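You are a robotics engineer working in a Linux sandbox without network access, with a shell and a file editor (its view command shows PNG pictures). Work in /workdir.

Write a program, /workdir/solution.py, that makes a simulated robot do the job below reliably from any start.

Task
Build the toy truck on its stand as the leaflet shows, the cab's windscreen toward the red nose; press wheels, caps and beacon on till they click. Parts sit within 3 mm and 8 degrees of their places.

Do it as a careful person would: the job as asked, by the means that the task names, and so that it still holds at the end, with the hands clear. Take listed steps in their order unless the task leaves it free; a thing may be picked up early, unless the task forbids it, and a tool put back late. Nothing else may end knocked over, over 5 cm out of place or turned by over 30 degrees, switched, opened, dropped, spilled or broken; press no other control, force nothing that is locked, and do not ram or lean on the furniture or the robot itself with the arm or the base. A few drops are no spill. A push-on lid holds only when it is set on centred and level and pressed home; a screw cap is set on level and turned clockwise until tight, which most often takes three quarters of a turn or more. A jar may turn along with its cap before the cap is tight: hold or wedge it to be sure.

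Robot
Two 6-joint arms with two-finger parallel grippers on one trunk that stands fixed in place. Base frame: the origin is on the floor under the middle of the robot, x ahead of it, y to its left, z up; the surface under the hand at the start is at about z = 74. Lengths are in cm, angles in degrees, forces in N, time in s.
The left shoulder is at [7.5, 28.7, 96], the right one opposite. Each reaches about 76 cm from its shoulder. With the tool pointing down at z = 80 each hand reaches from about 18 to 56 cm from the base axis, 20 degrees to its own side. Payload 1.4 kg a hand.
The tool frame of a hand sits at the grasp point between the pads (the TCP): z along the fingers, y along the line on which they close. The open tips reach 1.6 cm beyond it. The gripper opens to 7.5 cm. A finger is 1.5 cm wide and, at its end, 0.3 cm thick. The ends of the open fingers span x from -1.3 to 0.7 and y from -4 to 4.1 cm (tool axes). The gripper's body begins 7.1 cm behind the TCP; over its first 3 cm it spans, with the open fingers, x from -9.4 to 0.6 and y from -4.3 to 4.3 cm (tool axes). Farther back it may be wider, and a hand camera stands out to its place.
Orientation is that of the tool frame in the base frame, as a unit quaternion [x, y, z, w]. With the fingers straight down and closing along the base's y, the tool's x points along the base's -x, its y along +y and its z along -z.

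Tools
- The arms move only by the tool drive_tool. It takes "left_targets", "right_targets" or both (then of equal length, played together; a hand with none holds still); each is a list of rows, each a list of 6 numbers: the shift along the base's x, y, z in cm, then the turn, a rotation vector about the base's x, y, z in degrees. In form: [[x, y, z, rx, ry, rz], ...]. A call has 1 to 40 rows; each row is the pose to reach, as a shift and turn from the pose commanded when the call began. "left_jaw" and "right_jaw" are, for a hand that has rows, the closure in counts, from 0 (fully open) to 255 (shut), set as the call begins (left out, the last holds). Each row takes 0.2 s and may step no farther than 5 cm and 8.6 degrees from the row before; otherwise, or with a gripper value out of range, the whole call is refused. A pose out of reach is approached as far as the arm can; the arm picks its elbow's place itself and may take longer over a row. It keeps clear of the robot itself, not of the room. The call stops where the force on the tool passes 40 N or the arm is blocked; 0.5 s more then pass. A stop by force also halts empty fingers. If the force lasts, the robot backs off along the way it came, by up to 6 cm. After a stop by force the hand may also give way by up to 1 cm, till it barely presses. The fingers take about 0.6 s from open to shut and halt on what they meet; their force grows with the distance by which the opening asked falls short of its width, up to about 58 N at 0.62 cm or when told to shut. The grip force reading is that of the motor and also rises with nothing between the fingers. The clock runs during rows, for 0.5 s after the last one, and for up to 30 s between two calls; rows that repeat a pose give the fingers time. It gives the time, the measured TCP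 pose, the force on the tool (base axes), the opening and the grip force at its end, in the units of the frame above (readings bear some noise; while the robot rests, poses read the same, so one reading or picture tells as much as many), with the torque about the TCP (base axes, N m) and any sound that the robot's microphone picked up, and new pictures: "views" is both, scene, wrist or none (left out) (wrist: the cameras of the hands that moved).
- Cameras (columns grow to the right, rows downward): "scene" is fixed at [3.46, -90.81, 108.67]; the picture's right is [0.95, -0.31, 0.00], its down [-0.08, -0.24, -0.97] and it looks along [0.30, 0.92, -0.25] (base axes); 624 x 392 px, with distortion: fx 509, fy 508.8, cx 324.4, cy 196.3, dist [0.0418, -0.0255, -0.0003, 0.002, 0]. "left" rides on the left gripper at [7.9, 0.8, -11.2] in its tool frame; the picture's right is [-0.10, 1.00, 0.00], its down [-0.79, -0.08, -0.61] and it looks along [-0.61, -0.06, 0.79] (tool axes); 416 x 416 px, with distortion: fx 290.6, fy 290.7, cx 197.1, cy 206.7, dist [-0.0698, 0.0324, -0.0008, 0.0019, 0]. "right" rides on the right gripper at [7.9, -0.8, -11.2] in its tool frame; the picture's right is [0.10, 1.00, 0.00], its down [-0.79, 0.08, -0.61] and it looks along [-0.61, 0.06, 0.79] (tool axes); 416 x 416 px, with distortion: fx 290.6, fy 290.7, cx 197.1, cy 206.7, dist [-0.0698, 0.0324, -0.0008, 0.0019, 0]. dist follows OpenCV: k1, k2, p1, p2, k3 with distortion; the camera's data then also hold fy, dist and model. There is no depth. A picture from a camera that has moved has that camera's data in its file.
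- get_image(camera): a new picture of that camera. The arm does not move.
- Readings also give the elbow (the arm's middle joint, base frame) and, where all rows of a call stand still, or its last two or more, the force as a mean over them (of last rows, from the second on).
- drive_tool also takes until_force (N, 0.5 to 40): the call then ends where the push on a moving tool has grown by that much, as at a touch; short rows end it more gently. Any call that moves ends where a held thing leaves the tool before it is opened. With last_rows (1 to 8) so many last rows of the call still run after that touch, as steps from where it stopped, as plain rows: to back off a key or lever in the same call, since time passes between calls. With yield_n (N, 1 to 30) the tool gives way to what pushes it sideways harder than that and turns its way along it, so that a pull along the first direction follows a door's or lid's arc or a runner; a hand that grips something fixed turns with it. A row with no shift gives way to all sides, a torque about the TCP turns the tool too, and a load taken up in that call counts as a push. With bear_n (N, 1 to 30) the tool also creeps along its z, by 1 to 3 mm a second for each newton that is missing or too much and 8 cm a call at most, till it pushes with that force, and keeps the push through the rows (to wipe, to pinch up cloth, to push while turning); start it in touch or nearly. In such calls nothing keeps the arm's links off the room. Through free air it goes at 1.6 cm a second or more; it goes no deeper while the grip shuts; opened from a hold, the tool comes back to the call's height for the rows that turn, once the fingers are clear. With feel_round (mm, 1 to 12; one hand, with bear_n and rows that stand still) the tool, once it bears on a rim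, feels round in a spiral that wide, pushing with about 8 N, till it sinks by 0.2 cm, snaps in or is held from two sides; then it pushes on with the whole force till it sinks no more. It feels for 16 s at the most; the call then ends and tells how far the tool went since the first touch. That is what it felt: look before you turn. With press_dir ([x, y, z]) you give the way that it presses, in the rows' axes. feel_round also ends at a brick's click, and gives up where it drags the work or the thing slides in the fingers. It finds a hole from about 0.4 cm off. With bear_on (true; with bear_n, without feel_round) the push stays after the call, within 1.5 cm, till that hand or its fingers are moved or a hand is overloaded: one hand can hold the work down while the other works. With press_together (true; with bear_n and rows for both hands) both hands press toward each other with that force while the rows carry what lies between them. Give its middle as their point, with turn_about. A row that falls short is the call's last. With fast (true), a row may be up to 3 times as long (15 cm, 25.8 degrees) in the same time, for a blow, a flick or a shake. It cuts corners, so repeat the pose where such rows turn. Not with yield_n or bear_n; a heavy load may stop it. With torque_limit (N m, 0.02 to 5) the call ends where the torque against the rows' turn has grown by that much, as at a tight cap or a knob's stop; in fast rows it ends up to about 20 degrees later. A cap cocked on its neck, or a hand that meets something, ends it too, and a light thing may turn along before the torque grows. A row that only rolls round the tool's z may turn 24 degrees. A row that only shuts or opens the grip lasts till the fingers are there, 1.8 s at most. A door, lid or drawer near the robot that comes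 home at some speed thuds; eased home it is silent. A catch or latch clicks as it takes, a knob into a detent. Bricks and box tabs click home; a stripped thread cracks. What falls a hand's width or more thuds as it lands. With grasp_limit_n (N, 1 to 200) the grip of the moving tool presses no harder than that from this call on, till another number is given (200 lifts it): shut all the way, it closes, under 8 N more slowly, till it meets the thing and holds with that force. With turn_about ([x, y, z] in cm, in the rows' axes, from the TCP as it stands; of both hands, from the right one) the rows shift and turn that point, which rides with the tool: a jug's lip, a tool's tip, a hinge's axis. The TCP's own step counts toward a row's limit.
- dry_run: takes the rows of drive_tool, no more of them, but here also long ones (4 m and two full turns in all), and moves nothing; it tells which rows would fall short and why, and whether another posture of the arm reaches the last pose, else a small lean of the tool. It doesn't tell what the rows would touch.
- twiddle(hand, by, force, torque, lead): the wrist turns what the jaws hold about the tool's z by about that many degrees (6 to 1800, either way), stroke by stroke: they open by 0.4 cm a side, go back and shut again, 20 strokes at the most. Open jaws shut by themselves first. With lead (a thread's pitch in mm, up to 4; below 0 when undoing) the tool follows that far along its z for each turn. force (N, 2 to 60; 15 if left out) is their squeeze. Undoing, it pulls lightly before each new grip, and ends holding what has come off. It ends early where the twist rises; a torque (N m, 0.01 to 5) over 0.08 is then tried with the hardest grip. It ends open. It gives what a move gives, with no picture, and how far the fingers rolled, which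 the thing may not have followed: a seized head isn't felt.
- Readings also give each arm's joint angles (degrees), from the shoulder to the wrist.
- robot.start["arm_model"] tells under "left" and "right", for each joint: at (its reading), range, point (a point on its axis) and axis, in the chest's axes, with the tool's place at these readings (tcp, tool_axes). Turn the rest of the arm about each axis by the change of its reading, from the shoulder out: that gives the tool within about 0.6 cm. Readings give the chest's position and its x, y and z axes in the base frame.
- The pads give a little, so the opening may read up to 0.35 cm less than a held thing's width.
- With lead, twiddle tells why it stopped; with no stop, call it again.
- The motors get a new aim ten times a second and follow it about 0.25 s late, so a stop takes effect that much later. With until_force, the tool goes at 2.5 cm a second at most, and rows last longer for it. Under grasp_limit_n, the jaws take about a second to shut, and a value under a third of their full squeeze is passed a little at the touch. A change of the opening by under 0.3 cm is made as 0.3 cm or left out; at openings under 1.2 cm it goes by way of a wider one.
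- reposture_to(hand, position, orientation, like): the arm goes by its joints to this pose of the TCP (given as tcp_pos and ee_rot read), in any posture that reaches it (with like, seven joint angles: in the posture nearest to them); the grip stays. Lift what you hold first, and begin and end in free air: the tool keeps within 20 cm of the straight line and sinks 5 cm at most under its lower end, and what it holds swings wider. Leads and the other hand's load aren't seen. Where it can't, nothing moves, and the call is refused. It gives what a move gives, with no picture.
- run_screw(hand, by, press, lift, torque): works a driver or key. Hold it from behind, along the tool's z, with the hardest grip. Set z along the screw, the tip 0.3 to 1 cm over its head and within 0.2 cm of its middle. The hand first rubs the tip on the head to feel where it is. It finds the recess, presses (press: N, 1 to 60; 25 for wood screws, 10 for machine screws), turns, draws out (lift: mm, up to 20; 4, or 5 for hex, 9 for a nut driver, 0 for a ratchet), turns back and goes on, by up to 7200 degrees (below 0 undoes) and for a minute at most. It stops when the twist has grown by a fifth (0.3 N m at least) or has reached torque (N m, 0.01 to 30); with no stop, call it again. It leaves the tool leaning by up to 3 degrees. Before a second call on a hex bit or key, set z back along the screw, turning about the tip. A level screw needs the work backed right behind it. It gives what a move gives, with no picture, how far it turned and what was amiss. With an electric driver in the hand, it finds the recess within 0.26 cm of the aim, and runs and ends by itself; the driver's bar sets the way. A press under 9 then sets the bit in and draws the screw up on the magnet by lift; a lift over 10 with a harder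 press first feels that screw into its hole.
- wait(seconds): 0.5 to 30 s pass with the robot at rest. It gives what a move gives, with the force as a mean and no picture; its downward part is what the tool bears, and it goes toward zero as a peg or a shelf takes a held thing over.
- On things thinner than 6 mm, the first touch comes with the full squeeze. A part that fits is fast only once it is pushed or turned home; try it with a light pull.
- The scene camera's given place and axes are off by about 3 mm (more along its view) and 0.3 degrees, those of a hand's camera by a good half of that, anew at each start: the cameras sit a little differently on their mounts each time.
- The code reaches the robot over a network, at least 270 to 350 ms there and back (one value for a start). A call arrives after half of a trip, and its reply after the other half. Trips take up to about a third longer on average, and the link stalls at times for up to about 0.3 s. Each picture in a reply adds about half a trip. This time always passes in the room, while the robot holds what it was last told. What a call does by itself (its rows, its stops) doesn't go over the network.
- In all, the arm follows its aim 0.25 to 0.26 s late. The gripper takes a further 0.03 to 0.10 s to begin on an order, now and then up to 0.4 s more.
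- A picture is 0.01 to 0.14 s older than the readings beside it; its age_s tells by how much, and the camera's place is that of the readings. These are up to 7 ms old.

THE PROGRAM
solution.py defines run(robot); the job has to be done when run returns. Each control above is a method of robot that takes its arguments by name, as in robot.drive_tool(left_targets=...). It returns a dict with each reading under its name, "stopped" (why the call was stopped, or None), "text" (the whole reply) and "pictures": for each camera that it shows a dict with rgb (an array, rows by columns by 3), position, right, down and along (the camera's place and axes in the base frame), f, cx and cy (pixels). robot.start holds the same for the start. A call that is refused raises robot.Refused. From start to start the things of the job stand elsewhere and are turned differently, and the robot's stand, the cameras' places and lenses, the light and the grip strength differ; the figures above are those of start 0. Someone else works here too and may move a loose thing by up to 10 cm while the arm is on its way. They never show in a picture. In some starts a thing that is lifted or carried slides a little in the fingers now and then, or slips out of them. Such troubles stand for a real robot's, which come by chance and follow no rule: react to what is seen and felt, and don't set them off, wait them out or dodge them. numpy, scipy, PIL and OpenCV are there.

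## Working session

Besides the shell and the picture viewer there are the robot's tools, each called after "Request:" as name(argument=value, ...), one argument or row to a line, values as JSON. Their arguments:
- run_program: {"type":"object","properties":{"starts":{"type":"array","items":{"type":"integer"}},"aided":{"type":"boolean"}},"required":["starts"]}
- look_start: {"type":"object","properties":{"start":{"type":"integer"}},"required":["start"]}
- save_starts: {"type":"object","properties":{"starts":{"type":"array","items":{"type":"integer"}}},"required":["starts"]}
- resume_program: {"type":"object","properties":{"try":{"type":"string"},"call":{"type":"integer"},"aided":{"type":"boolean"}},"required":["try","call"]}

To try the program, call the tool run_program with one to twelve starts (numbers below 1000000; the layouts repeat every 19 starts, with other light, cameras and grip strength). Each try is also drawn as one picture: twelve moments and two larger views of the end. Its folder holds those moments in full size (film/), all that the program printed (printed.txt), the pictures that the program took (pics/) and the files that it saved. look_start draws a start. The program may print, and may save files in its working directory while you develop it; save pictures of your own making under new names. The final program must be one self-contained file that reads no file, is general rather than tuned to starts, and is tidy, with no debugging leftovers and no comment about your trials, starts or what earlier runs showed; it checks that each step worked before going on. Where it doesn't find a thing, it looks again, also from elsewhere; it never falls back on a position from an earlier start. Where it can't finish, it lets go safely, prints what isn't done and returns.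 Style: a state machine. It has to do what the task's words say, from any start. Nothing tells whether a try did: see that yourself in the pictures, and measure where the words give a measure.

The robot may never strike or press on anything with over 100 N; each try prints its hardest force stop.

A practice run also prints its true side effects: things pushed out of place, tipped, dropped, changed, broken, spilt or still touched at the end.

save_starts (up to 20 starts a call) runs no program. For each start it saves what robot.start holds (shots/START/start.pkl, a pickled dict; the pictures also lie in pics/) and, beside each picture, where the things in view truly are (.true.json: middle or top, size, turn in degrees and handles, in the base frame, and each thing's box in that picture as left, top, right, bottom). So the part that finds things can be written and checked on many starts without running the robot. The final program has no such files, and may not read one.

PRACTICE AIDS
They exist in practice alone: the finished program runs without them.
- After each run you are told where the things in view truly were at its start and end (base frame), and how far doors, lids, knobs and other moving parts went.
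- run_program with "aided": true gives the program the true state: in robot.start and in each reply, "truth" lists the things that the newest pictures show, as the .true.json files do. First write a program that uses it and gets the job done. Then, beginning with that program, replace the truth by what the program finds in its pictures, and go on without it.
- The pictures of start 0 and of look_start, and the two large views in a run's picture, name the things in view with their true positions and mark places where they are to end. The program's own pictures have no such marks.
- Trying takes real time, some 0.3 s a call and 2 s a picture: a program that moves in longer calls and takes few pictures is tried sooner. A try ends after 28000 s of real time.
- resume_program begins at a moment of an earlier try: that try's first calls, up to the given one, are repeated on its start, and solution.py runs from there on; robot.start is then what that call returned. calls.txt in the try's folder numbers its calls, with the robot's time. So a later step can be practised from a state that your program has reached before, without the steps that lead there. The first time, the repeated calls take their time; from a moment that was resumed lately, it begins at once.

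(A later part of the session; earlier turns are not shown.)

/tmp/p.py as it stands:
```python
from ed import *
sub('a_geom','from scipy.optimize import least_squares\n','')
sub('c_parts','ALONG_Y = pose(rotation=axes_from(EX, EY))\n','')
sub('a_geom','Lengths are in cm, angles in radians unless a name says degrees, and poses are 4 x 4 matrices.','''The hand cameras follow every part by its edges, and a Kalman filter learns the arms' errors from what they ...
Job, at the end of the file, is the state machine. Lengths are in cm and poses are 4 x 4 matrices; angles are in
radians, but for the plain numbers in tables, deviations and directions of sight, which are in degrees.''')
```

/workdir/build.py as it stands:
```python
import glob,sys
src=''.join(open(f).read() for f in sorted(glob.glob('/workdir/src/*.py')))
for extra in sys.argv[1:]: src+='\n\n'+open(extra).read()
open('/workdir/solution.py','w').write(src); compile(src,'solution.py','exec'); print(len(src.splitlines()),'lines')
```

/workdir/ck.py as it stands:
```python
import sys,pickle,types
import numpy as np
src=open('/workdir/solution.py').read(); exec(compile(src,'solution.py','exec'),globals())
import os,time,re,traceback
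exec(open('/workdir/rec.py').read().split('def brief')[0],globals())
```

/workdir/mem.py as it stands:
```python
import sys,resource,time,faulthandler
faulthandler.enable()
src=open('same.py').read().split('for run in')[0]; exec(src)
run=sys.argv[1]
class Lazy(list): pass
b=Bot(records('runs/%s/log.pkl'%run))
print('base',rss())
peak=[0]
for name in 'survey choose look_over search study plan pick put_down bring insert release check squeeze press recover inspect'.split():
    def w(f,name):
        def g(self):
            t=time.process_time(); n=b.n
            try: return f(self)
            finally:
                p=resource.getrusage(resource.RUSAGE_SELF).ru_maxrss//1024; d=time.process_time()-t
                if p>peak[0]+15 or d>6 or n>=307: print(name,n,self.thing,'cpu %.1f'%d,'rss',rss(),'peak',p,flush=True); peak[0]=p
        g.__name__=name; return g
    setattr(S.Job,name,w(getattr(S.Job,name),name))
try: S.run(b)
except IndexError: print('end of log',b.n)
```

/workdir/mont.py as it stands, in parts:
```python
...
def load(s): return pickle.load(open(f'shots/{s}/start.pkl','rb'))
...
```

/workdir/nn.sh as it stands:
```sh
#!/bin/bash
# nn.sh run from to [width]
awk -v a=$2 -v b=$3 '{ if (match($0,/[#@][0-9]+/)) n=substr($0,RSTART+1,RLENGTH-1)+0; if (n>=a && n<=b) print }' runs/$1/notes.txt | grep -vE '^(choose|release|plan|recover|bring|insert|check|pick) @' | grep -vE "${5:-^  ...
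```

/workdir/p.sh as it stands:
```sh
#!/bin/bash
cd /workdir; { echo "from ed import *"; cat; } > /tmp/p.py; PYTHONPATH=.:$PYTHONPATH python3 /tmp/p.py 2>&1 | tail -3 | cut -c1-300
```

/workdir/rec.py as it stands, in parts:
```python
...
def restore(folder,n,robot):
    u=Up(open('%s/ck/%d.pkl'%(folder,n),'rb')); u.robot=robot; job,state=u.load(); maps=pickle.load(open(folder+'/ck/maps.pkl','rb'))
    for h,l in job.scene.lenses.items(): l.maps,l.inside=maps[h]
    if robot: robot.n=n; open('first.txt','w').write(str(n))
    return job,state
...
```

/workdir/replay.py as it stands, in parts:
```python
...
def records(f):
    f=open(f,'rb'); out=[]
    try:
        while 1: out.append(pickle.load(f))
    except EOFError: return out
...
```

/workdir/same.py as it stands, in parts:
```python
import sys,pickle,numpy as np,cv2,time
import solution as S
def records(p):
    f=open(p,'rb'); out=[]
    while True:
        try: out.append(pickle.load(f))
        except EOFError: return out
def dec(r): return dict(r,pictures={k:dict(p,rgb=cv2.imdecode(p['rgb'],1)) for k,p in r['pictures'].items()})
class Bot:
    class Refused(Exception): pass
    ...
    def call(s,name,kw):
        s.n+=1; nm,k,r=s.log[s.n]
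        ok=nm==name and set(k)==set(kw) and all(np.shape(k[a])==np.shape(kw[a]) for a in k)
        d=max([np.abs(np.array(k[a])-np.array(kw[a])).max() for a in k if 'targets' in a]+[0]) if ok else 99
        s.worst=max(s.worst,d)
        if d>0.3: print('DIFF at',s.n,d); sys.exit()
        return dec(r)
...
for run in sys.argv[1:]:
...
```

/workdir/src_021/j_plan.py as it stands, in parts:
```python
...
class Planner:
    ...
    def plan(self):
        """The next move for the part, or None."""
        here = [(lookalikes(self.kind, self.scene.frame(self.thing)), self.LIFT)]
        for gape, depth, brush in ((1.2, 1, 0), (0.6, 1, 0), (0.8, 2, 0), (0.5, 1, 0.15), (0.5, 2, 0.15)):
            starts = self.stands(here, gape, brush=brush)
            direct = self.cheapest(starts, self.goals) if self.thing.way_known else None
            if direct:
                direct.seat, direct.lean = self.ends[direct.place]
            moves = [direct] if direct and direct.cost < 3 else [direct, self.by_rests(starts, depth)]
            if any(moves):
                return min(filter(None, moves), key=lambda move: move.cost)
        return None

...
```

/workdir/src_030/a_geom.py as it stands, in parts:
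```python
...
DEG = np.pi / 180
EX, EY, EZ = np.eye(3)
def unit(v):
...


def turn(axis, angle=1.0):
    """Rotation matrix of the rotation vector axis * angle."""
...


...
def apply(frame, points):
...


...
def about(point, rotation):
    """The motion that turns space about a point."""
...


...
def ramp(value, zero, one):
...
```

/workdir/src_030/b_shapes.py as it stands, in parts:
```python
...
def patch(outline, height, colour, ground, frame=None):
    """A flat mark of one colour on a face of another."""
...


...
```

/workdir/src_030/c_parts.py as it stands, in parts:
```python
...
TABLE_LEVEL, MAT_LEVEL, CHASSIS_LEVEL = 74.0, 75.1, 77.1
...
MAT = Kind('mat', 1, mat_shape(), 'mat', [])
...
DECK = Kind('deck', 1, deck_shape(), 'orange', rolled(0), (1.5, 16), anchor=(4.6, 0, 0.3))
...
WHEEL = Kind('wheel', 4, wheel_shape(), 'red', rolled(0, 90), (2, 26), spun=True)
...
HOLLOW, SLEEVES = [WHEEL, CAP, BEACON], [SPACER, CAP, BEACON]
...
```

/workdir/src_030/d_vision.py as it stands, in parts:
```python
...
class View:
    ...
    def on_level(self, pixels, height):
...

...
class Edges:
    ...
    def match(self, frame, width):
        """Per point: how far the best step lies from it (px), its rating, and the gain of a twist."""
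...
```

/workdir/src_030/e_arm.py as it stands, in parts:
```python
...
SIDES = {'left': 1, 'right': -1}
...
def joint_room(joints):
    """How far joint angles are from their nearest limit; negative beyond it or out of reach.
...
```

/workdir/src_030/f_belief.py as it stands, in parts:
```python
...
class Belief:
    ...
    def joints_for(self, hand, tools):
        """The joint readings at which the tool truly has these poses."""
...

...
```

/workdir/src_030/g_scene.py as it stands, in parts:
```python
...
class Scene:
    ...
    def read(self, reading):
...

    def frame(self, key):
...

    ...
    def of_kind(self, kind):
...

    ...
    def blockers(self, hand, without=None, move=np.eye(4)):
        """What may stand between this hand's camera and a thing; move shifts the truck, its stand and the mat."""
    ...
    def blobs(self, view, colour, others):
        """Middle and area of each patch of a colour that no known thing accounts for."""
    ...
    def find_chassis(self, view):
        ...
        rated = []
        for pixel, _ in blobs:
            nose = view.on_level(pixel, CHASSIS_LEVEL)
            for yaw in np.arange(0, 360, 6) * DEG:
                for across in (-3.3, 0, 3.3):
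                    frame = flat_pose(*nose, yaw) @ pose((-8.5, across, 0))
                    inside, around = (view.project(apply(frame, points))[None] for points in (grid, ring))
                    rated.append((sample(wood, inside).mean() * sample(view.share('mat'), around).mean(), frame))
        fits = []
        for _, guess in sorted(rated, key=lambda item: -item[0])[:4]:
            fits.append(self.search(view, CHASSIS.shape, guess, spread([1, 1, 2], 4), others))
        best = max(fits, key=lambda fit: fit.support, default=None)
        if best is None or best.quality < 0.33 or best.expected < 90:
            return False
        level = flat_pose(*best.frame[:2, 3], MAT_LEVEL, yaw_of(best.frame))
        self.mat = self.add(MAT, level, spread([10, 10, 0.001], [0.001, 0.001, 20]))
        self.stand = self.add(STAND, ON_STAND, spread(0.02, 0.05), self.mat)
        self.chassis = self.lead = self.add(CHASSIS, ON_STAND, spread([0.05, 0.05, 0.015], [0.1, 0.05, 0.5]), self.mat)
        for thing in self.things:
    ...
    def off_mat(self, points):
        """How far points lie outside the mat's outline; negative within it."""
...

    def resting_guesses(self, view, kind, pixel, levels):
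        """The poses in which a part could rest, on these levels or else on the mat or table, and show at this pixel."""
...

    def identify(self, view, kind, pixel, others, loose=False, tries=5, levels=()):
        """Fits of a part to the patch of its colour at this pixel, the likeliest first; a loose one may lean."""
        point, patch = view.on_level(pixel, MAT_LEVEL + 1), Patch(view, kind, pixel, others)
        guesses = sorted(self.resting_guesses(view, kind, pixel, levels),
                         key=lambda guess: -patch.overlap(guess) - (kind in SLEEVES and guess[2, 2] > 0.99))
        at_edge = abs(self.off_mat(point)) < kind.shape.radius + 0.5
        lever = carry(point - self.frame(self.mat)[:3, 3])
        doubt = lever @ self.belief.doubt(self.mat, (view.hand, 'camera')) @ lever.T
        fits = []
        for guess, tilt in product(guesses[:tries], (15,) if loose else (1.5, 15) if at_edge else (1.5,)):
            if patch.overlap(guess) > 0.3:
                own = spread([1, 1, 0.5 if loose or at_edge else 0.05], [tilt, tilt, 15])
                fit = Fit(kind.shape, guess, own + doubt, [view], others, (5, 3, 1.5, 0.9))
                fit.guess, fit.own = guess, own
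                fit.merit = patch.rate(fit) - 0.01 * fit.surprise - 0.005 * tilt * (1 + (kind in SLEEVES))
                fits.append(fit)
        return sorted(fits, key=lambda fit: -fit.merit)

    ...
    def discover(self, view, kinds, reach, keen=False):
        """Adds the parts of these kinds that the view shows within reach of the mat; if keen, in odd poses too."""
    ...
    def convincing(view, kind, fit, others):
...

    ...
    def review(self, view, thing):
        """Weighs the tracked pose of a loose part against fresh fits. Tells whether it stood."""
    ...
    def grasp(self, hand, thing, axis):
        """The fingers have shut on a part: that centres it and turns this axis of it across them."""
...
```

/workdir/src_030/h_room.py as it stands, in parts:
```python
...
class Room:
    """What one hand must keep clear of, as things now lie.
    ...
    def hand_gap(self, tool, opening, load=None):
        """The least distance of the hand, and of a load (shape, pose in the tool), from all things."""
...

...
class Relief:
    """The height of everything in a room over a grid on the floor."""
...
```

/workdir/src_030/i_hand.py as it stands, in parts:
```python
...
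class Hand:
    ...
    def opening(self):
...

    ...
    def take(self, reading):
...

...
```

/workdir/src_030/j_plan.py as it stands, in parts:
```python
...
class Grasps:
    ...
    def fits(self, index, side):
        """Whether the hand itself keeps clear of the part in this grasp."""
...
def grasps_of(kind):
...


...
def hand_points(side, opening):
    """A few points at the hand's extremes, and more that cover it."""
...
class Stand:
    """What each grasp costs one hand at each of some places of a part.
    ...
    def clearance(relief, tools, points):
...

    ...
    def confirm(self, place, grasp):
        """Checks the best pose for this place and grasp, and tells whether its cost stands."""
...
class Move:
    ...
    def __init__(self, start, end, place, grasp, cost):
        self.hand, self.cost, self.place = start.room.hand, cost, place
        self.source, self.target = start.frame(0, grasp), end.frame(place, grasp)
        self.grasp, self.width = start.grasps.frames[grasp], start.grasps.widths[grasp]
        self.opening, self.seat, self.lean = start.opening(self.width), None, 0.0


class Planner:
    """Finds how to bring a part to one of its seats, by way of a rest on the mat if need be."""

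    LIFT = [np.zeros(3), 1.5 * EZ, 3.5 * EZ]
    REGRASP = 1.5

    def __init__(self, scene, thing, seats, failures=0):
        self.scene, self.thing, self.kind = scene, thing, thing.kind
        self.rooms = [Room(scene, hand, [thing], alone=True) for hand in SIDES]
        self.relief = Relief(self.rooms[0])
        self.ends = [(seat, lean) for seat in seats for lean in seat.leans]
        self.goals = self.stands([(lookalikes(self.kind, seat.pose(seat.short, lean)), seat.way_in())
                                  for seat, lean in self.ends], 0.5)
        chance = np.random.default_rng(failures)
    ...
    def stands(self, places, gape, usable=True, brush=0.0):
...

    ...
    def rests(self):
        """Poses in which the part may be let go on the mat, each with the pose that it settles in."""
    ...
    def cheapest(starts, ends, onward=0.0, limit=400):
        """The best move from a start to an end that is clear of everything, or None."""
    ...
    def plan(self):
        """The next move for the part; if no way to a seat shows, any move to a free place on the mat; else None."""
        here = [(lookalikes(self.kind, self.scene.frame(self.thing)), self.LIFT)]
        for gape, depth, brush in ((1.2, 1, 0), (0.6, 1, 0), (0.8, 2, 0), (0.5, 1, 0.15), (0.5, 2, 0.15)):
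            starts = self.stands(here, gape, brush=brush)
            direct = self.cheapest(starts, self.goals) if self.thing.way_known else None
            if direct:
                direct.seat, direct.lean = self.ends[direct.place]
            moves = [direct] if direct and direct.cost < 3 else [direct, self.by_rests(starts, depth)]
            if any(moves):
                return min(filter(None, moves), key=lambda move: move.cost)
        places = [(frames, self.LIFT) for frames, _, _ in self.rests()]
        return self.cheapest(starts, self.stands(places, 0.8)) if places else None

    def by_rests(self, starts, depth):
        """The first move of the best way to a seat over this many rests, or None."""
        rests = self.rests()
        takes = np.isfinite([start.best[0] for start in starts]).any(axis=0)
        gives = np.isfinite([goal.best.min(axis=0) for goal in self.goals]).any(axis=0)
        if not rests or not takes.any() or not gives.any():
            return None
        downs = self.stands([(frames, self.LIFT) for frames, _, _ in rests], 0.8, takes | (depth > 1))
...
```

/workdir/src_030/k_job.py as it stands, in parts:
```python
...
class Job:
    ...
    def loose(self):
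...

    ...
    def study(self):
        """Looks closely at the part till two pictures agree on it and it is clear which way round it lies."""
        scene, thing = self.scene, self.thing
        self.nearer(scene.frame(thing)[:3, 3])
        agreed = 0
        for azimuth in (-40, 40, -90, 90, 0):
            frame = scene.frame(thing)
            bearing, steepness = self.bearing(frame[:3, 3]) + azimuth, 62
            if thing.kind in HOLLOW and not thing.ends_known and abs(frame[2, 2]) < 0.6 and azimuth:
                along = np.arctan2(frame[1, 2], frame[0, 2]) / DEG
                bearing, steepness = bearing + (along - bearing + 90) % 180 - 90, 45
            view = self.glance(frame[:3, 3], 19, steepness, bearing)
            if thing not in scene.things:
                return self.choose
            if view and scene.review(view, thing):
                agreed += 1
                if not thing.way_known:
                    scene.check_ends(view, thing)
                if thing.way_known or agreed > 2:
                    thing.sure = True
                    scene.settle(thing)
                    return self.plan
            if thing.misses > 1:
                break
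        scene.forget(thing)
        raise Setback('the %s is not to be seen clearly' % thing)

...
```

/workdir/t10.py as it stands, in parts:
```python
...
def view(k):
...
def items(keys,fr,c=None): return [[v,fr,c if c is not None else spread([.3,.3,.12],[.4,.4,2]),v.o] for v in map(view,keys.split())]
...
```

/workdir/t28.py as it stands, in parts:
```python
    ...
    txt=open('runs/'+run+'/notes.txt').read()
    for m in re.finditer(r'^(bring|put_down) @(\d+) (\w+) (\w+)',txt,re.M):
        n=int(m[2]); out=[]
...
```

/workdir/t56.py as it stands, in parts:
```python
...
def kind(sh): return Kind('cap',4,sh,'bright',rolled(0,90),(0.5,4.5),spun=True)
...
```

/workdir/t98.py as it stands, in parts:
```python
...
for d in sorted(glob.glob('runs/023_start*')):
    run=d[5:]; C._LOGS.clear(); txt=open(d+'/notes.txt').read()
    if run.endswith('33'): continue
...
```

```bash
cd /workdir; export OMP_NUM_THREADS=1 OPENBLAS_NUM_THREADS=1; ./p.sh <<'E'
sub('j_plan','''            rows, columns = np.nonzero(downward & (self.grasps.widths == width) & usable)
            tools = self.frames[rows] @ self.grasps.frames[columns]
            extremes, cover = hand_points(room.side, self.opening(width))
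            keep = self.clearance(relief, tools, extremes) > 0.1 - 6 * brush
            rows, columns, tools = rows[keep], columns[keep], tools[keep]
            free = joint_room(room.scene.belief.joints_for(room.hand, tools))
            keep = free > 3 * DEG
            rows, columns, tools, free = rows[keep], columns[keep], tools[keep], free[keep]
            gaps = self.clearance(relief, tools, cover)
            self.costs[rows, columns] = (np.where(gaps > 0.1 - 6 * brush, 1.2 * ramp(gaps, 0.55, 0.1), np.inf)
                                         + ramp(free, 16 * DEG, 3 * DEG)
                                         + 1.5 * (1 + tools[:, 2, 2]) + 2 * np.abs(tools[:, 2, 1])
                                         + self.grasps.costs[columns] / 2)
        self.best = np.minimum.reduceat(self.costs, self.bounds[:-1], axis=0)
''','''            pairs = np.argwhere(downward & (self.grasps.widths == width) & usable)
            for first in range(0, len(pairs), self.BATCH):
                self.guess(relief, self.opening(width), *pairs[first:first + self.BATCH].T)
        self.best = np.minimum.reduceat(self.costs, self.bounds[:-1], axis=0)

    def guess(self, relief, opening, rows, columns):
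        """Fills in the costs of these pairs of pose and grasp."""
        room, least = self.room, 0.1 - 6 * self.brush
        tools = self.frames[rows] @ self.grasps.frames[columns]
        extremes, cover = hand_points(room.side, opening)
        keep = self.clearance(relief, tools, extremes) > least
        rows, columns, tools = rows[keep], columns[keep], tools[keep]
        free = joint_room(room.scene.belief.joints_for(room.hand, tools))
        keep = free > 3 * DEG
        rows, columns, tools, free = rows[keep], columns[keep], tools[keep], free[keep]
        gaps = self.clearance(relief, tools, cover)
        self.costs[rows, columns] = (np.where(gaps > least, 1.2 * ramp(gaps, 0.55, 0.1), np.inf)
                                     + ramp(free, 16 * DEG, 3 * DEG)
                                     + 1.5 * (1 + tools[:, 2, 2]) + 2 * np.abs(tools[:, 2, 1])
                                     + self.grasps.costs[columns] / 2)
''')
sub('j_plan','''by brush.
    """

    def __init__(self, room, relief''','''by brush.
    """

    BATCH = 3000

    def __init__(self, room, relief''')
E
python3 build.py; sed -i 's/except IndexError: print/except (IndexError,SystemExit): print/; s/ or n>=307//' mem.py; sed -i 's/s.n+=1; nm,k,r=s.log\[s.n\]/s.n+=1\n        if s.n>=len(s.log): print("end of log"); sys.exit()\n        nm,k,r=s.log[s.n]/' same.py; time python3 mem.py 030_start223 2>&1 | tail -12
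```

```text
3256 lines
base 144
survey 2 None cpu 12.7 rss 229 peak 246
plan 26 motor cpu 2.3 rss 230 peak 294
end of log
end of log 309
real	1m30.237s
user	1m30.079s
sys	0m0.683s
```

```bash
cd /workdir; export OMP_NUM_THREADS=1 OPENBLAS_NUM_THREADS=1; cat > picks.py <<'E'
exec(open('ck.py').read())
import glob
out=[]
for d in sorted(glob.glob('runs/030_start*')+glob.glob('runs/028_start*')):
    L=open(d+'/notes.txt').read().split('\n')
    for i,l in enumerate(L):
        m=re.match(r'pick @(\d+) (\w+)',l)
        if not m: continue
        n=int(m[1]); res='ok'
        for x in L[i+1:]:
            if 'SETBACK' in x: res=x.split(': ')[1]; break
            if re.match(r'(study|choose) @',x): res='restudy'; break
            if re.match(r'(bring|put_down) @',x): break
        try: job,st=restore(d,n,None)
        except Exception as e: print(d,n,e); break
        if st!='pick': continue
        mv=job.move; rooms=[Room(job.scene,h,[job.thing],alone=True) for h in SIDES]; rel=Relief(rooms[0]); k=job.thing.kind
        room=rooms[list(SIDES).index(mv.hand)]; T=mv.source@mv.grasp; G=grasps_of(k); g=np.abs(G.frames-mv.grasp).sum(axis=(1,2)).argmin()
        gap=room.hand_gap(T,mv.opening); s=Stand(room,rel,k,[([mv.source],Planner.LIFT)],mv.opening-mv.width,np.arange(len(G.frames))==g,0.15 if gap<0.05 else 0); s.confirm(0,g)
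        out.append((d[5:],n,k.name,res,float(s.best[0,g]),float(G.costs[g]),gap,mv.opening-mv.width,T[2,2],float(job.scene.off_mat(mv.source[:3,3])),mv.cost,bool(mv.seat)))
pickle.dump(out,open('picks.pkl','wb'))
E
time python3 picks.py; python3 - <<'E'
import pickle,numpy as np
o=pickle.load(open('/workdir/picks.pkl','rb')); print(len(o))
c=np.array([x[4] for x in o]); bad=np.array([x[3] not in('ok','restudy') for x in o])
for a,b in((0,.5),(.5,1),(1,1.5),(1.5,2),(2,2.5),(2.5,3),(3,1e9)): m=(c>=a)&(c<b); print(a,b,m.sum(),bad[m].sum())
for x in o:
    if x[3] not in('ok','restudy') or x[4]>2.2: print(x[0],x[1],x[2],x[3][:22],'start %.1f grasp %.1f gap %.2f gape %.1f z %.2f offmat %.1f total %.1f'%x[4:11],x[11])
E
```

```text
760
0 0.5 488 0
0.5 1 164 0
1 1.5 64 0
1.5 2 22 1
2 2.5 18 0
2.5 3 1 1
3 1000000000.0 3 1
028_start67 433 cap ok start 2.2 grasp 1.2 gap 0.07 gape 0.5 z -0.97 offmat 1.5 total 8.7 False
028_start69 477 cap ok start 3.5 grasp 1.6 gap 0.01 gape 0.5 z -1.00 offmat 0.7 total 4.3 False
028_start70 394 cap ok start 2.3 grasp 0.9 gap 0.11 gape 1.2 z -0.63 offmat -3.9 total 3.4 True
028_start71 218 motor the fingers missed the start 2.0 grasp 0.3 gap 0.22 gape 1.2 z -0.89 offmat -7.9 total 3.9 True
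030_start200 314 spacer ok start 2.2 grasp 0.9 gap 0.11 gape 1.2 z -0.64 offmat -14.3 total 3.0 True
030_start209 378 spacer ok start 2.2 grasp 0.9 gap 0.11 gape 1.2 z -0.64 offmat -8.1 total 3.2 True
030_start209 441 cap the fingers missed the start 3.1 grasp 1.7 gap 0.15 gape 1.2 z -0.64 offmat 2.2 total 10.0 False
030_start209 466 cap restudy start 3.8 grasp 1.7 gap 0.06 gape 1.2 z -0.52 offmat 2.5 total 11.0 False
030_start209 470 cap the fingers missed the start 2.9 grasp 1.7 gap 0.20 gape 0.6 z -0.52 offmat 2.5 total 10.1 False
030_start213 435 cap ok start 2.2 grasp 0.9 gap 0.11 gape 1.2 z -0.64 offmat -3.9 total 3.4 True
real	0m24.707s
user	0m22.898s
sys	0m1.280s
```

```bash
cd /workdir; export OMP_NUM_THREADS=1 OPENBLAS_NUM_THREADS=1; ./p.sh <<'E'
sub('j_plan','''        self.hand, self.cost, self.place = start.room.hand, cost, place
''','''        self.hand, self.cost, self.place, self.risk = start.room.hand, cost, place, start.best[0, grasp]
''')
sub('j_plan','''    REGRASP = 1.5
''','''    REGRASP, RISKY = 1.5, 2.6
''')
sub('j_plan','''        """The next move for the part; if no way to a seat shows, any move to a free place on the mat; else None."""
''','''        """The next move for the part, or None.

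        It is first fetched to a free place on the mat if no way to a seat shows, or only one by a risky grasp.
        """
''')
sub('j_plan','''            if any(moves):
                return min(filter(None, moves), key=lambda move: move.cost)
        places = [(frames, self.LIFT) for frames, _, _ in self.rests()]
        return self.cheapest(starts, self.stands(places, 0.8)) if places else None
''','''            if any(moves):
                move = min(filter(None, moves), key=lambda move: move.cost)
                risky = move.risk > self.RISKY and not self.thing.carries
                safer = self.fetch(self.stands(here, 0.8)) if risky else None
                return safer if safer and safer.risk < move.risk - 0.5 else move
        return self.fetch(starts)

    def fetch(self, starts):
        """The easiest move to any free place on the mat, or None."""
        places = [(frames, self.LIFT) for frames, _, _ in self.rests()]
        return self.cheapest(starts, self.stands(places, 0.8)) if places else None
''')
sub('k_job','''                if thing.way_known or agreed > 2:''','''                if thing.way_known and agreed > bool(thing.troubles) or agreed > 2:''')
sub('k_job','''        """Looks closely at the part till two pictures agree on it and it is clear which way round it lies."""
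''','''        """Looks closely at the part till two pictures agree on it and it is clear which way round it lies.

        Of a part that has given trouble, and so may have been moved, both pictures must be new.
        """
''')
sub('g_scene','''        fits = []
        for guess, tilt in product(guesses[:tries], (15,) if loose else (1.5, 15) if at_edge else (1.5,)):
''','''        fits, trials = [], list(product(guesses[:tries], (15,) if loose else (1.5, 15) if at_edge else (1.5,)))
        if at_edge and not loose and kind not in (*SLEEVES, DECK):
            trials += [(self.tipped(guess, kind), 15) for guess in guesses[:3]]
        for guess, tilt in trials:
''')
sub('g_scene','''    def identify(self, view''','''    def tipped(self, frame, kind):
        """The pose of a part that has tipped over the mat's edge, from its level pose there."""
        point = frame[:3, 3]
        outward = unit([self.off_mat(point + axis) - self.off_mat(point - axis) for axis in (EX, EY, EZ)])
        lean = np.arcsin((MAT_LEVEL - TABLE_LEVEL) / (kind.shape.radius + 0.4))
        return about(point, turn(np.cross(EZ, outward), lean)) @ frame

    def identify(self, view''')
E
python3 build.py; python3 lint.py; grep -n "^SLEEVES" src/*.py; sed -n 127,147p src/g_scene.py; sed -n 56,64p src/k_job.py; sed -n 127,133p src/i_hand.py
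cat > edge.py <<'E'
exec(open('ck.py').read())
from replay import records
def dec(r): return dict(r,pictures={k:dict(p,rgb=cv2.imdecode(p['rgb'],1)) for k,p in r['pictures'].items()})
d='runs/030_start217'; log=records(d+'/log.pkl')
job,st=restore(d,261,None); sc=job.scene
for n in (262,263,264,265,266,268,269,270):
    h=job.hands['left']; h.take(dec(log[n][2])); v=h.view
    if not sc.of_kind(WHEEL) or not job.loose(): sc.discover(v,[WHEEL],8,True)
    print(n,[(apply(sc.frame(t),t.shape.middle),sc.frame(t)[:3,2],v.fits.get(t) and (round(v.fits[t].quality,2),v.fits[t].taken),sc.review(v,t)) for t in job.loose()])
E
python3 edge.py; git diff --stat 2>/dev/null | tail -1
```

```text
3278 lines
stored, never read ['_']
long [] over120 0
comments ['except Exception as setback:  # a computation that fails is met like a step that fails']
['from contextlib import suppress', 'from functools import lru_cache', 'from itertools import product', 'import cv2', 'import numpy as np', 'from scipy.spatial import ConvexHull, cKDTree', 'from scipy.spatial.transform import Rotation']
    def observe(self, hand, picture):
        """Takes in a picture: corrects the camera's pose and the poses of the things in it."""
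        tool = camera_pose(picture) @ inverse(self.mounts[hand])
        self.belief.read_joints(hand, arm_joints(SIDES[hand], tool))
        view = View(self.lenses[hand], picture, self.frame((hand, 'camera')))
        view.hand, view.fits = hand, {}
        view.anchored = bool(self.mat) and self.anchor(view)
        for thing in sorted(self.things,
                            key=lambda thing: (not thing.sure, thing is not self.lead, -thing.shape.radius)):
            too_early = thing in (self.mat, self.stand) and hand not in self.calibrated
            if not (too_early or thing is self.mat and view.anchored):
                self.track(view, thing)
                if not view.anchored and thing in view.fits and view.fits[thing].taken:
                    view.anchored = self.anchor(view)
        for thing in [thing for thing in self.things if not thing.fitted and not self.holder(thing)]:
            if thing.misses > (2.5 if thing.sure else min(thing.sightings, 2) - 0.1):
                self.forget(thing)
        if view.anchored:
            self.note_cover(view)
        return view

    def glance(self, point, distance, steepness, azimuth=None, kinds=None, keen=False):
        view = self.hand.look_at(point, distance, steepness * DEG, None if azimuth is None else azimuth * DEG)
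        if view:
            self.scene.check_fingers(view)
            if not self.scene.leaflet:
                self.scene.find_leaflet(view)
            self.scene.discover(view, self.wanted() if kinds is None else kinds, self.reach(), keen)
        return view

    def take(self, reading):
        self.reading = reading
        self.clicks += any(sound in str(reading.get('heard')) for sound in ('snap', 'click'))
        self.scene.read(reading)
        if self.name in reading['pictures']:
            self.view = self.scene.observe(self.name, reading['pictures'][self.name])

262 []
263 []
264 [(array([33.828, 31.685, 74.821]), array([-0.004,  0.003,  1.   ]), (np.float64(0.55), True), True)]
265 [(array([33.827, 31.686, 74.821]), array([-0.004,  0.003,  1.   ]), (np.float64(0.22), np.False_), False)]
266 [(array([33.828, 31.687, 74.821]), array([-0.004,  0.003,  1.   ]), (np.float64(0.2), np.False_), False)]
268 [(array([33.337, 31.425, 76.04 ]), array([-0.432, -0.902,  0.011]), (np.float64(0.36), np.False_), False)]
269 [(array([32.971, 30.744, 74.688]), array([-0.19 ,  0.276,  0.942]), (np.float64(0.25), np.False_), False)]
270 [(array([32.971, 30.744, 74.688]), array([-0.19 ,  0.276,  0.942]), (np.float64(0.35), np.False_), False)]
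```

```bash
cd /workdir; export OMP_NUM_THREADS=1 OPENBLAS_NUM_THREADS=1; cat > edge.py <<'E'
exec(open('ck.py').read())
from replay import records
def dec(r): return dict(r,pictures={k:dict(p,rgb=cv2.imdecode(p['rgb'],1)) for k,p in r['pictures'].items()})
d='runs/030_start217'; log=records(d+'/log.pkl')
job,st=restore(d,261,None); sc=job.scene
for n in (262,263,264,265,268,269):
    h=job.hands['left']; h.take(dec(log[n][2])); v=h.view
    others=sc.blockers('left'); masks=[i for i in others if i[0] is not MAT.shape]
    for pixel,area in sc.blobs(v,'red',masks):
        p=v.on_level(pixel,MAT_LEVEL+1)
        if np.linalg.norm(p[:2]-[33.7,31.3])>3: continue
        print(n,v.anchored,'off',sc.off_mat(p))
        for f in sc.identify(v,WHEEL,pixel,others)[:4]: print('   ',f.guess[:3,3],f.guess[:3,2],'->',f.frame[:3,3],f.frame[:3,2],'m %.2f q %.2f ov %.2f su %.0f'%(f.merit,f.quality,f.overlap,f.surprise),sc.convincing(v,WHEEL,f,others))
E
python3 edge.py | sed -E 's/ +/ /g'; grep -n "def wheel_shape" -A10 src/c_parts.py; grep -n "def rolled" -A8 src/c_parts.py; grep -n "    def rate" -A14 src/d_vision.py
```

```text
262 True off 1.2248052612683082
 [33.525 32.008 76.079] [-0.866 -0.5 0. ] -> [33.588 31.899 76.081] [-0.788 -0.497 0.363] m 1.34 q 0.49 ov 0.95 su 2 False
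 [33.525 32.008 76.079] [0.866 0.5 0. ] -> [33.587 31.899 76.082] [ 0.788 0.498 -0.362] m 1.27 q 0.42 ov 0.95 su 2 False
 [34.01 32.018 74.78 ] [0. 0. 1.] -> [33.818 31.771 74.984] [-0.002 0.002 1. ] m 1.24 q 0.32 ov 0.93 su 0 False
 [33.525 32.008 76.079] [-0.985 -0.157 0.075] -> [33.554 31.811 76.063] [-0.911 -0.259 0.32 ] m 1.22 q 0.36 ov 0.94 su 1 False
263 True off -0.9903964298777694
 [32.777 29.562 77.179] [-0.985 -0.157 0.075] -> [32.876 30.449 77.249] [-0.966 -0.249 0.071] m 0.68 q 0.18 ov 0.58 su 1 False
 [32.777 29.562 77.179] [-0.985 -0.174 0. ] -> [32.831 30.304 77.333] [-0.967 -0.256 0.007] m 0.64 q 0.14 ov 0.52 su 1 False
 [32.777 29.562 77.179] [0.985 0.174 0. ] -> [32.797 30.329 77.217] [ 0.973 0.229 -0.001] m 0.64 q 0.14 ov 0.51 su 1 False
 [32.777 29.562 77.179] [0.866 0.5 0. ] -> [32.926 29.811 77.226] [0.916 0.402 0.002] m 0.45 q 0.07 ov 0.39 su 0 False
263 True off 1.1420410184039582
 [33.783 32.367 74.78 ] [0. 0.428 0.904] -> [33.721 31.99 75.052] [0.011 0.432 0.902] m 1.30 q 0.43 ov 0.95 su 1 False
 [33.783 32.367 74.78 ] [0. 0. 1.] -> [33.726 31.998 75.024] [0.01 0.422 0.906] m 1.29 q 0.45 ov 0.95 su 4 False
 [33.544 31.933 76.079] [ 0. -1. 0.] -> [33.604 31.966 75.944] [-0.11 -0.991 0.07 ] m 1.23 q 0.38 ov 0.93 su 1 False
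 [33.544 31.933 76.079] [-0.342 -0.849 0.403] -> [33.636 31.672 76.074] [-0.619 -0.756 0.212] m 1.22 q 0.37 ov 0.94 su 2 False
264 True off 1.1967718478006617
 [33.842 31.608 74.78 ] [0. 0. 1.] -> [33.8 31.731 74.983] [-0.004 0.003 1. ] m 1.50 q 0.55 ov 0.96 su 0 True
 [33.617 31.975 76.079] [-0.643 0.766 0. ] -> [33.628 31.996 76.011] [-0.475 0.578 0.663] m 1.36 q 0.55 ov 0.96 su 8 True
 [33.617 31.975 76.079] [ 0.643 -0.766 0. ] -> [33.632 31.989 75.984] [ 0.469 -0.58 -0.666] m 1.31 q 0.51 ov 0.96 su 8 True
 [33.617 31.975 76.079] [-0.342 0.94 0. ] -> [33.66 31.976 75.889] [-0.31 0.686 0.659] m 1.31 q 0.51 ov 0.96 su 8 True
265 True off 1.1702603169697596
 [34.065 31.561 74.78 ] [0. 0. 1.] -> [34.108 31.632 74.862] [-0.005 -0. 1. ] m 1.31 q 0.35 ov 0.96 su 0 False
 [33.539 31.948 76.079] [-0.643 0.766 0. ] -> [33.45 31.914 76.002] [-0.64 0.636 0.432] m 1.29 q 0.45 ov 0.94 su 3 False
 [33.539 31.948 76.079] [ 0.643 -0.766 0. ] -> [33.452 31.917 76.014] [ 0.636 -0.62 -0.46 ] m 1.27 q 0.44 ov 0.95 su 4 False
 [34.065 31.561 74.78 ] [0. 0. 1.] -> [33.745 31.701 75.27 ] [-0.014 0.334 0.942] m 1.24 q 0.38 ov 0.96 su 3 False
268 True off 1.4626778712272923
 [33.706 32.228 76.079] [0.643 0.766 0. ] -> [33.389 31.366 75.244] [0.64 0.769 0.007] m 1.40 q 0.50 ov 0.95 su 4 False
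 [33.706 32.228 76.079] [0.866 0.5 0. ] -> [33.409 31.445 75.313] [0.715 0.699 0.01 ] m 1.40 q 0.49 ov 0.95 su 4 False
 [33.706 32.228 76.079] [0.342 0.94 0. ] -> [33.481 31.475 75.35 ] [0.516 0.857 0.004] m 1.39 q 0.49 ov 0.95 su 3 False
 [33.706 32.228 76.079] [0.643 0.766 0. ] -> [33.663 31.959 75.918] [0.653 0.756 0.044] m 1.39 q 0.54 ov 0.93 su 1 True
269 True off -1.0452094404299075
 [33.681 29.221 77.179] [-0.866 -0.452 0.214] -> [33.5 29.996 77.295] [-0.86 -0.446 0.249] m 0.78 q 0.18 ov 0.68 su 1 False
 [33.681 29.221 77.179] [-0.866 -0.5 0. ] -> [33.471 29.977 77.274] [-0.862 -0.506 0. ] m 0.77 q 0.15 ov 0.64 su 1 False
 [33.681 29.221 77.179] [ 0.866 -0.5 0. ] -> [33.855 30.004 77.234] [ 0.875 -0.484 -0. ] m 0.76 q 0.16 ov 0.62 su 1 False
 [33.681 29.221 77.179] [ 0.866 -0.5 0. ] -> [33.883 29.985 77.237] [ 0.884 -0.465 0.051] m 0.73 q 0.19 ov 0.62 su 1 False
269 True off 1.1669981982198792
 [33.573 31.965 76.079] [ 0. -1. 0.] -> [33.611 32.61 75.822] [ 0.01 -1. 0.01] m 1.39 q 0.49 ov 0.92 su 1 False
 [33.573 31.965 76.079] [ 0.342 -0.94 0. ] -> [33.536 31.793 75.854] [ 0.463 -0.886 -0.007] m 1.28 q 0.34 ov 0.95 su 1 False
 [33.573 31.965 76.079] [-0.342 -0.94 0. ] -> [33.702 31.847 75.822] [-0.435 -0.9 -0.001] m 1.25 q 0.31 ov 0.95 su 0 False
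 [33.573 31.965 76.079] [ 0.342 -0.94 0. ] -> [33.498 31.825 75.877] [ 0.373 -0.917 -0.142] m 1.25 q 0.37 ov 0.95 su 1 False
74:def wheel_shape():
75-    """z points out of the closed face."""
76-    hole = patch(circle(0.28, count=16), 0, 'any', 'red', pose((0, 0, -0.78), turn(EX, np.pi)))
77-    return Shape([cylinder(2.08, -0.54, 0.54, 'black', count=48), cylinder(2.02, 0.54, 0.78, 'red', count=48),
78-                  cylinder(2.02, -0.78, -0.54, 'red', count=48)], [hole], creases=False)
79-
80-
81-def sleeve_shape(colour, radius, length, hole, top=None):
82-    """A spacer or, with a bevelled top of some colour, a cap or beacon: the hole is at the end toward -z."""
83-    below = pose((0, 0, -length / 2), turn(EX, np.pi))
84-    marks = [patch(circle(hole, count=12), 0, 'any', colour, below)]
141:def rolled(*degrees):
142-    return [turn(EX, angle * DEG) for angle in degrees]
143-
144-
145-def pitched(*degrees):
146-    return [turn(EY, angle * DEG) for angle in degrees]
147-
148-
149-GRID = Grid()
390:    def rate(self, fit):
391-        """Gives a fit its merit. A small sleeve's outline says little about how it lies, so its shading counts too."""
392-        fit.overlap = self.overlap(fit.frame)
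393-        fit.bonus = self.shading(fit.frame) - 0.85 if self.kind in SLEEVES else 0
394-        fit.merit = fit.quality + fit.overlap + 5 * fit.bonus
395-        return fit.merit
396-
397-    def filling(self, frame):
398-        """The share of what shows of the shape at this pose that has its colours."""
399-        mask = np.zeros(self.clear.shape, np.uint8)
400-        silhouette(self.view, self.shape, frame, mask, 1, self.corner)
401-        mask = (mask & self.clear) > 0
402-        return (self.own[mask].sum() + 20) / (mask.sum() + 20)
```

```bash
cd /workdir; export OMP_NUM_THREADS=1 OPENBLAS_NUM_THREADS=1; python3 - <<'E'
from replay import *
log=records('runs/030_start217/log.pkl'); last=None
for n,(nm,kw,r) in enumerate(log[:400]):
    tr=r.get('truth') or []; tr=tr.get('things',[]) if isinstance(tr,dict) else tr
    c=[x for x in tr if x['name']=='bottle cap wheel' and np.hypot(x['centre'][0]-33.7,x['centre'][1]-31.3)<4]
    if c and c[0]['centre']!=last: last=c[0]['centre']; print(n,{k:v for k,v in c[0].items() if k not in('name','box')})
E
./nn.sh 030_start217 362 385 150 ZZZ | head -24; for r in runs/02[78]_start{8,27,46,65}; do [ -d $r ] && echo $r $(grep -c "wheel is not to be" $r/notes.txt) $(grep -h "move wheel" $r/notes.txt | grep -E "from \[ ?3[34]\.[0-9]? +3[12]" | sed -E 's/ +/ /g'); done; python3 show.py 030_start217 6 2.0 140,60,270,190 262 263 264 265 268 269
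```

```text
0 {'centre': [33.7, 31.3, 75.6], 'size': [4.2, 4.2, 1.6], 'yaw': -45.0, 'tilt': 25, 'foot_top_z': [73.6, 77.6]}
368 {'centre': [33.7, 31.4, 75.6], 'size': [4.2, 4.2, 1.6], 'yaw': -45.0, 'tilt': 25, 'foot_top_z': [73.6, 77.6]}
370 {'centre': [33.7, 31.4, 78.5], 'size': [4.2, 4.2, 1.6], 'yaw': -45.0, 'tilt': 25, 'foot_top_z': [76.5, 80.5]}
search @362 wheel left
 #363 l sta:70,100/10/0
study @363 wheel left
 #364 l whe:62,90/29/3
 move wheel left w 4.2 cost 4.9 z [0.02 0.29 -0.96] [0.26 -0.72 -0.64] from [33.6 31.7 75.5] to [38.4 -16.8 77.3] rest
 #365 l whe:61,87/34/0
 #366 l whe:59,85/34/0
 I jaws #368 4.05 58.0 
 #369 l whe:55,77/27/1
 #370 l whe:52,86/26/1
put_down @370 wheel left
 #371 l cha:42,77/26/0 sta:80,99/11/0 mot:40,56/7/0 whe:44,83/21/1 cab:66,95/80/1 bat:35,87/7/1 spa:81,97/50/0 spa:61,74/30/1 spa:64,92/44/0 spa:87,93
 #374 l cha:39,67/22/0 sta:76,99/12/0 mot:50,84/11/4 whe:47,85/20/0 cab:64,89/97/1 bat:61,85/12/1 spa:85,98/49/0 spa:76,90/57/0 spa:66,93/49/0 spa:84,
study @374 wheel left
 #376 r cha:65,90/58/1 sta:50,90/10/0 mot:65,87/23/0 mot:62,93/12/2 mot:69,83/56/2 whe:67,89/35/0 dec:47,80/41/5 cab:50,84/101/1 bat:41,87/16/1 spa:66
 move wheel right w 4.2 cost 1.9 z [0.07 -0.17 -0.98] [0.18 0.25 -0.95] from [38.6 -16.8 77.2] to [42.9 -9.3 78.2] seat
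 #377 r cha:57,91/54/1 sta:84,98/21/1 mot:64,83/21/2 whe:56,86/27/1 dec:78,94/32/0 cab:63,86/97/1 bat:43,80/18/1 spa:78,95/54/0 spa:88,100/65/0 cap:51
 #378 r cha:54,93/33/0 sta:78,95/18/0 mot:61,82/12/1 whe:45,90/17/1 dec:66,84/34/1 cab:60,84/68/1 bat:49,80/16/1 spa:78,94/53/0 spa:89,100/22/0 cap:56
 I jaws #380 4.05 57.8 
 #381 r cha:53,94/29/0 sta:77,97/17/1 mot:43,67/4/1! whe:38,87/8/1 dec:64,80/33/1 cab:62,85/75/1 bat:53,72/13/1 spa:82,95/55/0 cap:51,74/35/1 cap:60,8
 #382 r cha:58,97/48/0 sta:82,95/20/0 mot:75,87/21/1 whe:50,88/23/1 dec:80,92/30/0 cab:60,86/109/1 spa:81,94/55/0 spa:93,100/25/0 cap:50,72/34/0 cap:6
 #383 r cha:68,91/79/0 sta:72,92/17/0 mot:71,90/39/1 mot:73,90/40/0 mot:84,94/38/0 whe:68,86/30/1 whe:43,99/3/0! whe:44,83/18/0 dec:48,67/57/3 cab:72,
 #384 r cha:71,88/64/1 sta:58,84/6/1 mot:67,88/35/1 mot:92,99/31/0 mot:49,97/20/0 whe:73,92/22/2 whe:51,95/5/0! whe:52,90/12/0 dec:58,62/49/2
 #385 r cha:72,89/65/1 sta:61,89/6/1 mot:69,90/36/1 mot:93,98/31/0 mot:44,94/18/0 whe:73,92/24/1 whe:45,96/4/0! whe:49,83/13/0 dec:58,63/51/3
```

View /workdir/v/a.png

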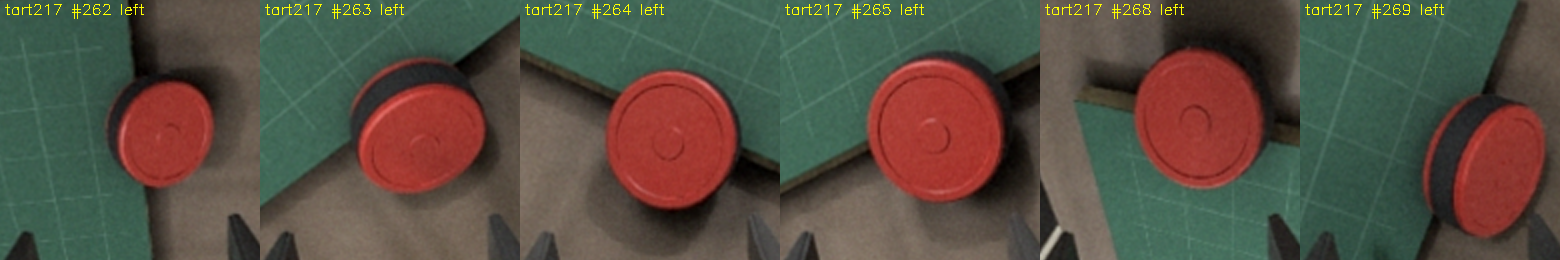

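```bash
cd /workdir; export OMP_NUM_THREADS=1 OPENBLAS_NUM_THREADS=1; ./p.sh <<'E'
sub('g_scene','''            trials += [(self.tipped(guess, kind), 15) for guess in guesses[:3]]
''','''            trials += product(sorted(self.tipped_guesses(view, kind, pixel), key=patch.overlap)[-2:], (10,))
''')
sub('g_scene','''    def tipped(self, frame, kind):
        """The pose of a part that has tipped over the mat's edge, from its level pose there."""
        point = frame[:3, 3]
        outward = unit([self.off_mat(point + axis) - self.off_mat(point - axis) for axis in (EX, EY, EZ)])
        lean = np.arcsin((MAT_LEVEL - TABLE_LEVEL) / (kind.shape.radius + 0.4))
        return about(point, turn(np.cross(EZ, outward), lean)) @ frame
''','''    def tipped_guesses(self, view, kind, pixel):
        """The poses in which a part that lay flat could have tipped over the mat's edge and show at this pixel."""
        point = view.on_level(pixel, MAT_LEVEL + 0.5)
        outward = unit([self.off_mat(point + axis) - self.off_mat(point - axis) for axis in (EX, EY, EZ)])
        tipping = turn(np.cross(EZ, outward), np.arcsin((MAT_LEVEL - TABLE_LEVEL) / (kind.shape.radius + 0.4)))
        return [about(guess[:3, 3], tipping) @ guess
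                for guess in self.resting_guesses(view, kind, pixel, [MAT_LEVEL - 0.3]) if guess[2, 3] < MAT_LEVEL + 1]
''')
E
python3 build.py; sed -i 's/others)\[:4\]/others)[:2]/' edge.py; python3 edge.py | sed -E 's/ +/ /g'; grep -n "SLEEVES *=\|SLEEVES," src/c_parts.py; for s in 214 218 212; do ./nn.sh 030_start$s 0 700 140 ZZZ | grep -B7 "not to be seen" | sed -E 's/(sta|cha|dec|whe|spa|cab|bea|cap):[^ ]+ ?//g' | cut -c1-110; done
```

```text
3279 lines
262 True off 1.2248052612683082
 [33.711 32.012 75.58 ] [0. 0.428 0.904] -> [33.624 31.762 75.57 ] [0.009 0.414 0.91 ] m 1.49 q 0.59 ov 0.95 su 0 True
 [33.525 32.008 76.079] [-0.866 -0.5 0. ] -> [33.588 31.899 76.081] [-0.788 -0.497 0.363] m 1.34 q 0.49 ov 0.95 su 2 False
263 True off -0.9903964298777694
 [32.777 29.562 77.179] [-0.985 -0.174 0. ] -> [32.831 30.304 77.333] [-0.967 -0.256 0.007] m 0.64 q 0.14 ov 0.52 su 1 False
 [32.777 29.562 77.179] [0.985 0.174 0. ] -> [32.797 30.329 77.217] [ 0.973 0.229 -0.001] m 0.64 q 0.14 ov 0.51 su 1 False
263 True off 1.1420410184039582
 [33.635 32.099 75.58 ] [0. 0.428 0.904] -> [33.626 31.792 75.569] [0.029 0.44 0.897] m 1.59 q 0.69 ov 0.95 su 0 True
 [33.783 32.367 74.78 ] [0. 0. 1.] -> [33.726 31.998 75.024] [0.01 0.422 0.906] m 1.29 q 0.45 ov 0.95 su 4 False
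264 True off 1.1967718478006617
 [33.703 31.834 75.58 ] [0. 0.428 0.904] -> [33.627 31.789 75.559] [0.012 0.412 0.911] m 1.55 q 0.63 ov 0.97 su 0 True
 [33.842 31.608 74.78 ] [0. 0. 1.] -> [33.8 31.731 74.983] [-0.004 0.003 1. ] m 1.50 q 0.55 ov 0.96 su 0 True
265 True off 1.1702603169697596
 [33.741 31.799 75.58 ] [0. 0.428 0.904] -> [33.646 31.76 75.534] [-0.013 0.398 0.917] m 1.60 q 0.69 ov 0.96 su 0 True
 [34.065 31.561 74.78 ] [0. 0. 1.] -> [34.108 31.632 74.862] [-0.005 -0. 1. ] m 1.31 q 0.35 ov 0.96 su 0 False
268 True off 1.4626778712272923
 [33.485 31.785 75.58 ] [0. 0.428 0.904] -> [33.615 31.734 75.51 ] [0.013 0.414 0.91 ] m 1.62 q 0.72 ov 0.95 su 0 True
 [33.706 32.228 76.079] [0.643 0.766 0. ] -> [33.389 31.366 75.244] [0.64 0.769 0.007] m 1.40 q 0.50 ov 0.95 su 4 False
269 True off -1.0452094404299075
 [33.681 29.221 77.179] [-0.866 -0.5 0. ] -> [33.471 29.977 77.274] [-0.862 -0.506 0. ] m 0.77 q 0.15 ov 0.64 su 1 False
 [33.681 29.221 77.179] [ 0.866 -0.5 0. ] -> [33.855 30.004 77.234] [ 0.875 -0.484 -0. ] m 0.76 q 0.16 ov 0.62 su 1 False
269 True off 1.1669981982198792
 [33.564 32.275 75.58 ] [0. 0.428 0.904] -> [33.623 31.819 75.556] [-0.002 0.437 0.9 ] m 1.62 q 0.71 ov 0.96 su 0 True
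 [33.573 31.965 76.079] [ 0. -1. 0.] -> [33.611 32.61 75.822] [ 0.01 -1. 0.01] m 1.39 q 0.49 ov 0.92 su 1 False
165:HOLLOW, SLEEVES = [WHEEL, CAP, BEACON], [SPACER, CAP, BEACON]
 I verdict #69 motor True 0.77020806
 I sits motor #69 off [-0.01 -0.03 -0.] ang [-0.9 0.5 -0.4] F [1. 1. -2.] w 2.41 
study @69 motor left
 #70 l mot:85,91/26/0 mot:78,96/54/2 mot:1,3/1/0! 
 #71 l mot:95,99/24/0 mot:1,3/0/0! 
 #72 l mot:72,94/88/1 mot:0,1/0/0! 
 #74 l NOGRID mot:66,86/41/2 mot:1,2/1/0!
 SETBACK @74 study: the motor is not to be seen clearly
--
 I sits cap #492 off [0.02 -0.01 -0.01] ang 0.2 F [0. 6. -0.] w 1.88 
study @492 battery left
 #494 r bat:50,81/18/1 
 #495 r 
 #496 r bat:41,63/15/1 
 #497 r bat:50,83/21/2 
 #498 r bat:42,77/16/1 
 SETBACK @498 study: the battery is not to be seen clearly
 #73 l mot:60,83/36/1 mot:61,94/66/3 mot:62,70/62/0 mot:50,78/43/0 
put_down @73 motor left
 #74 l mot:58,94/63/4 
 #77 l mot:64,96/74/1 
study @77 motor left
 #79 r mot:0,4/0/0! bat:8,68/0/0! 
 #80 r mot:72,88/38/1 mot:0,2/0/0! mot:49,74/44/1 mot:64,86/51/0 mot:55,84/50/3 
 SETBACK @80 study: the motor is not to be seen clearly
 I sits cap #427 off [-0.02 0.01 -0.] ang 0.2 F [-1. 1. -0.] w 1.86 
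study @427 battery right
 #428 r bat:41,85/18/2
 #429 r mot:28,63/6/1 mot:23,36/6/1! 
 #430 r bat:51,85/20/2
 #431 r bat:27,54/10/2!
 #432 r bat:36,82/16/7
 SETBACK @432 study: the battery is not to be seen clearly
```

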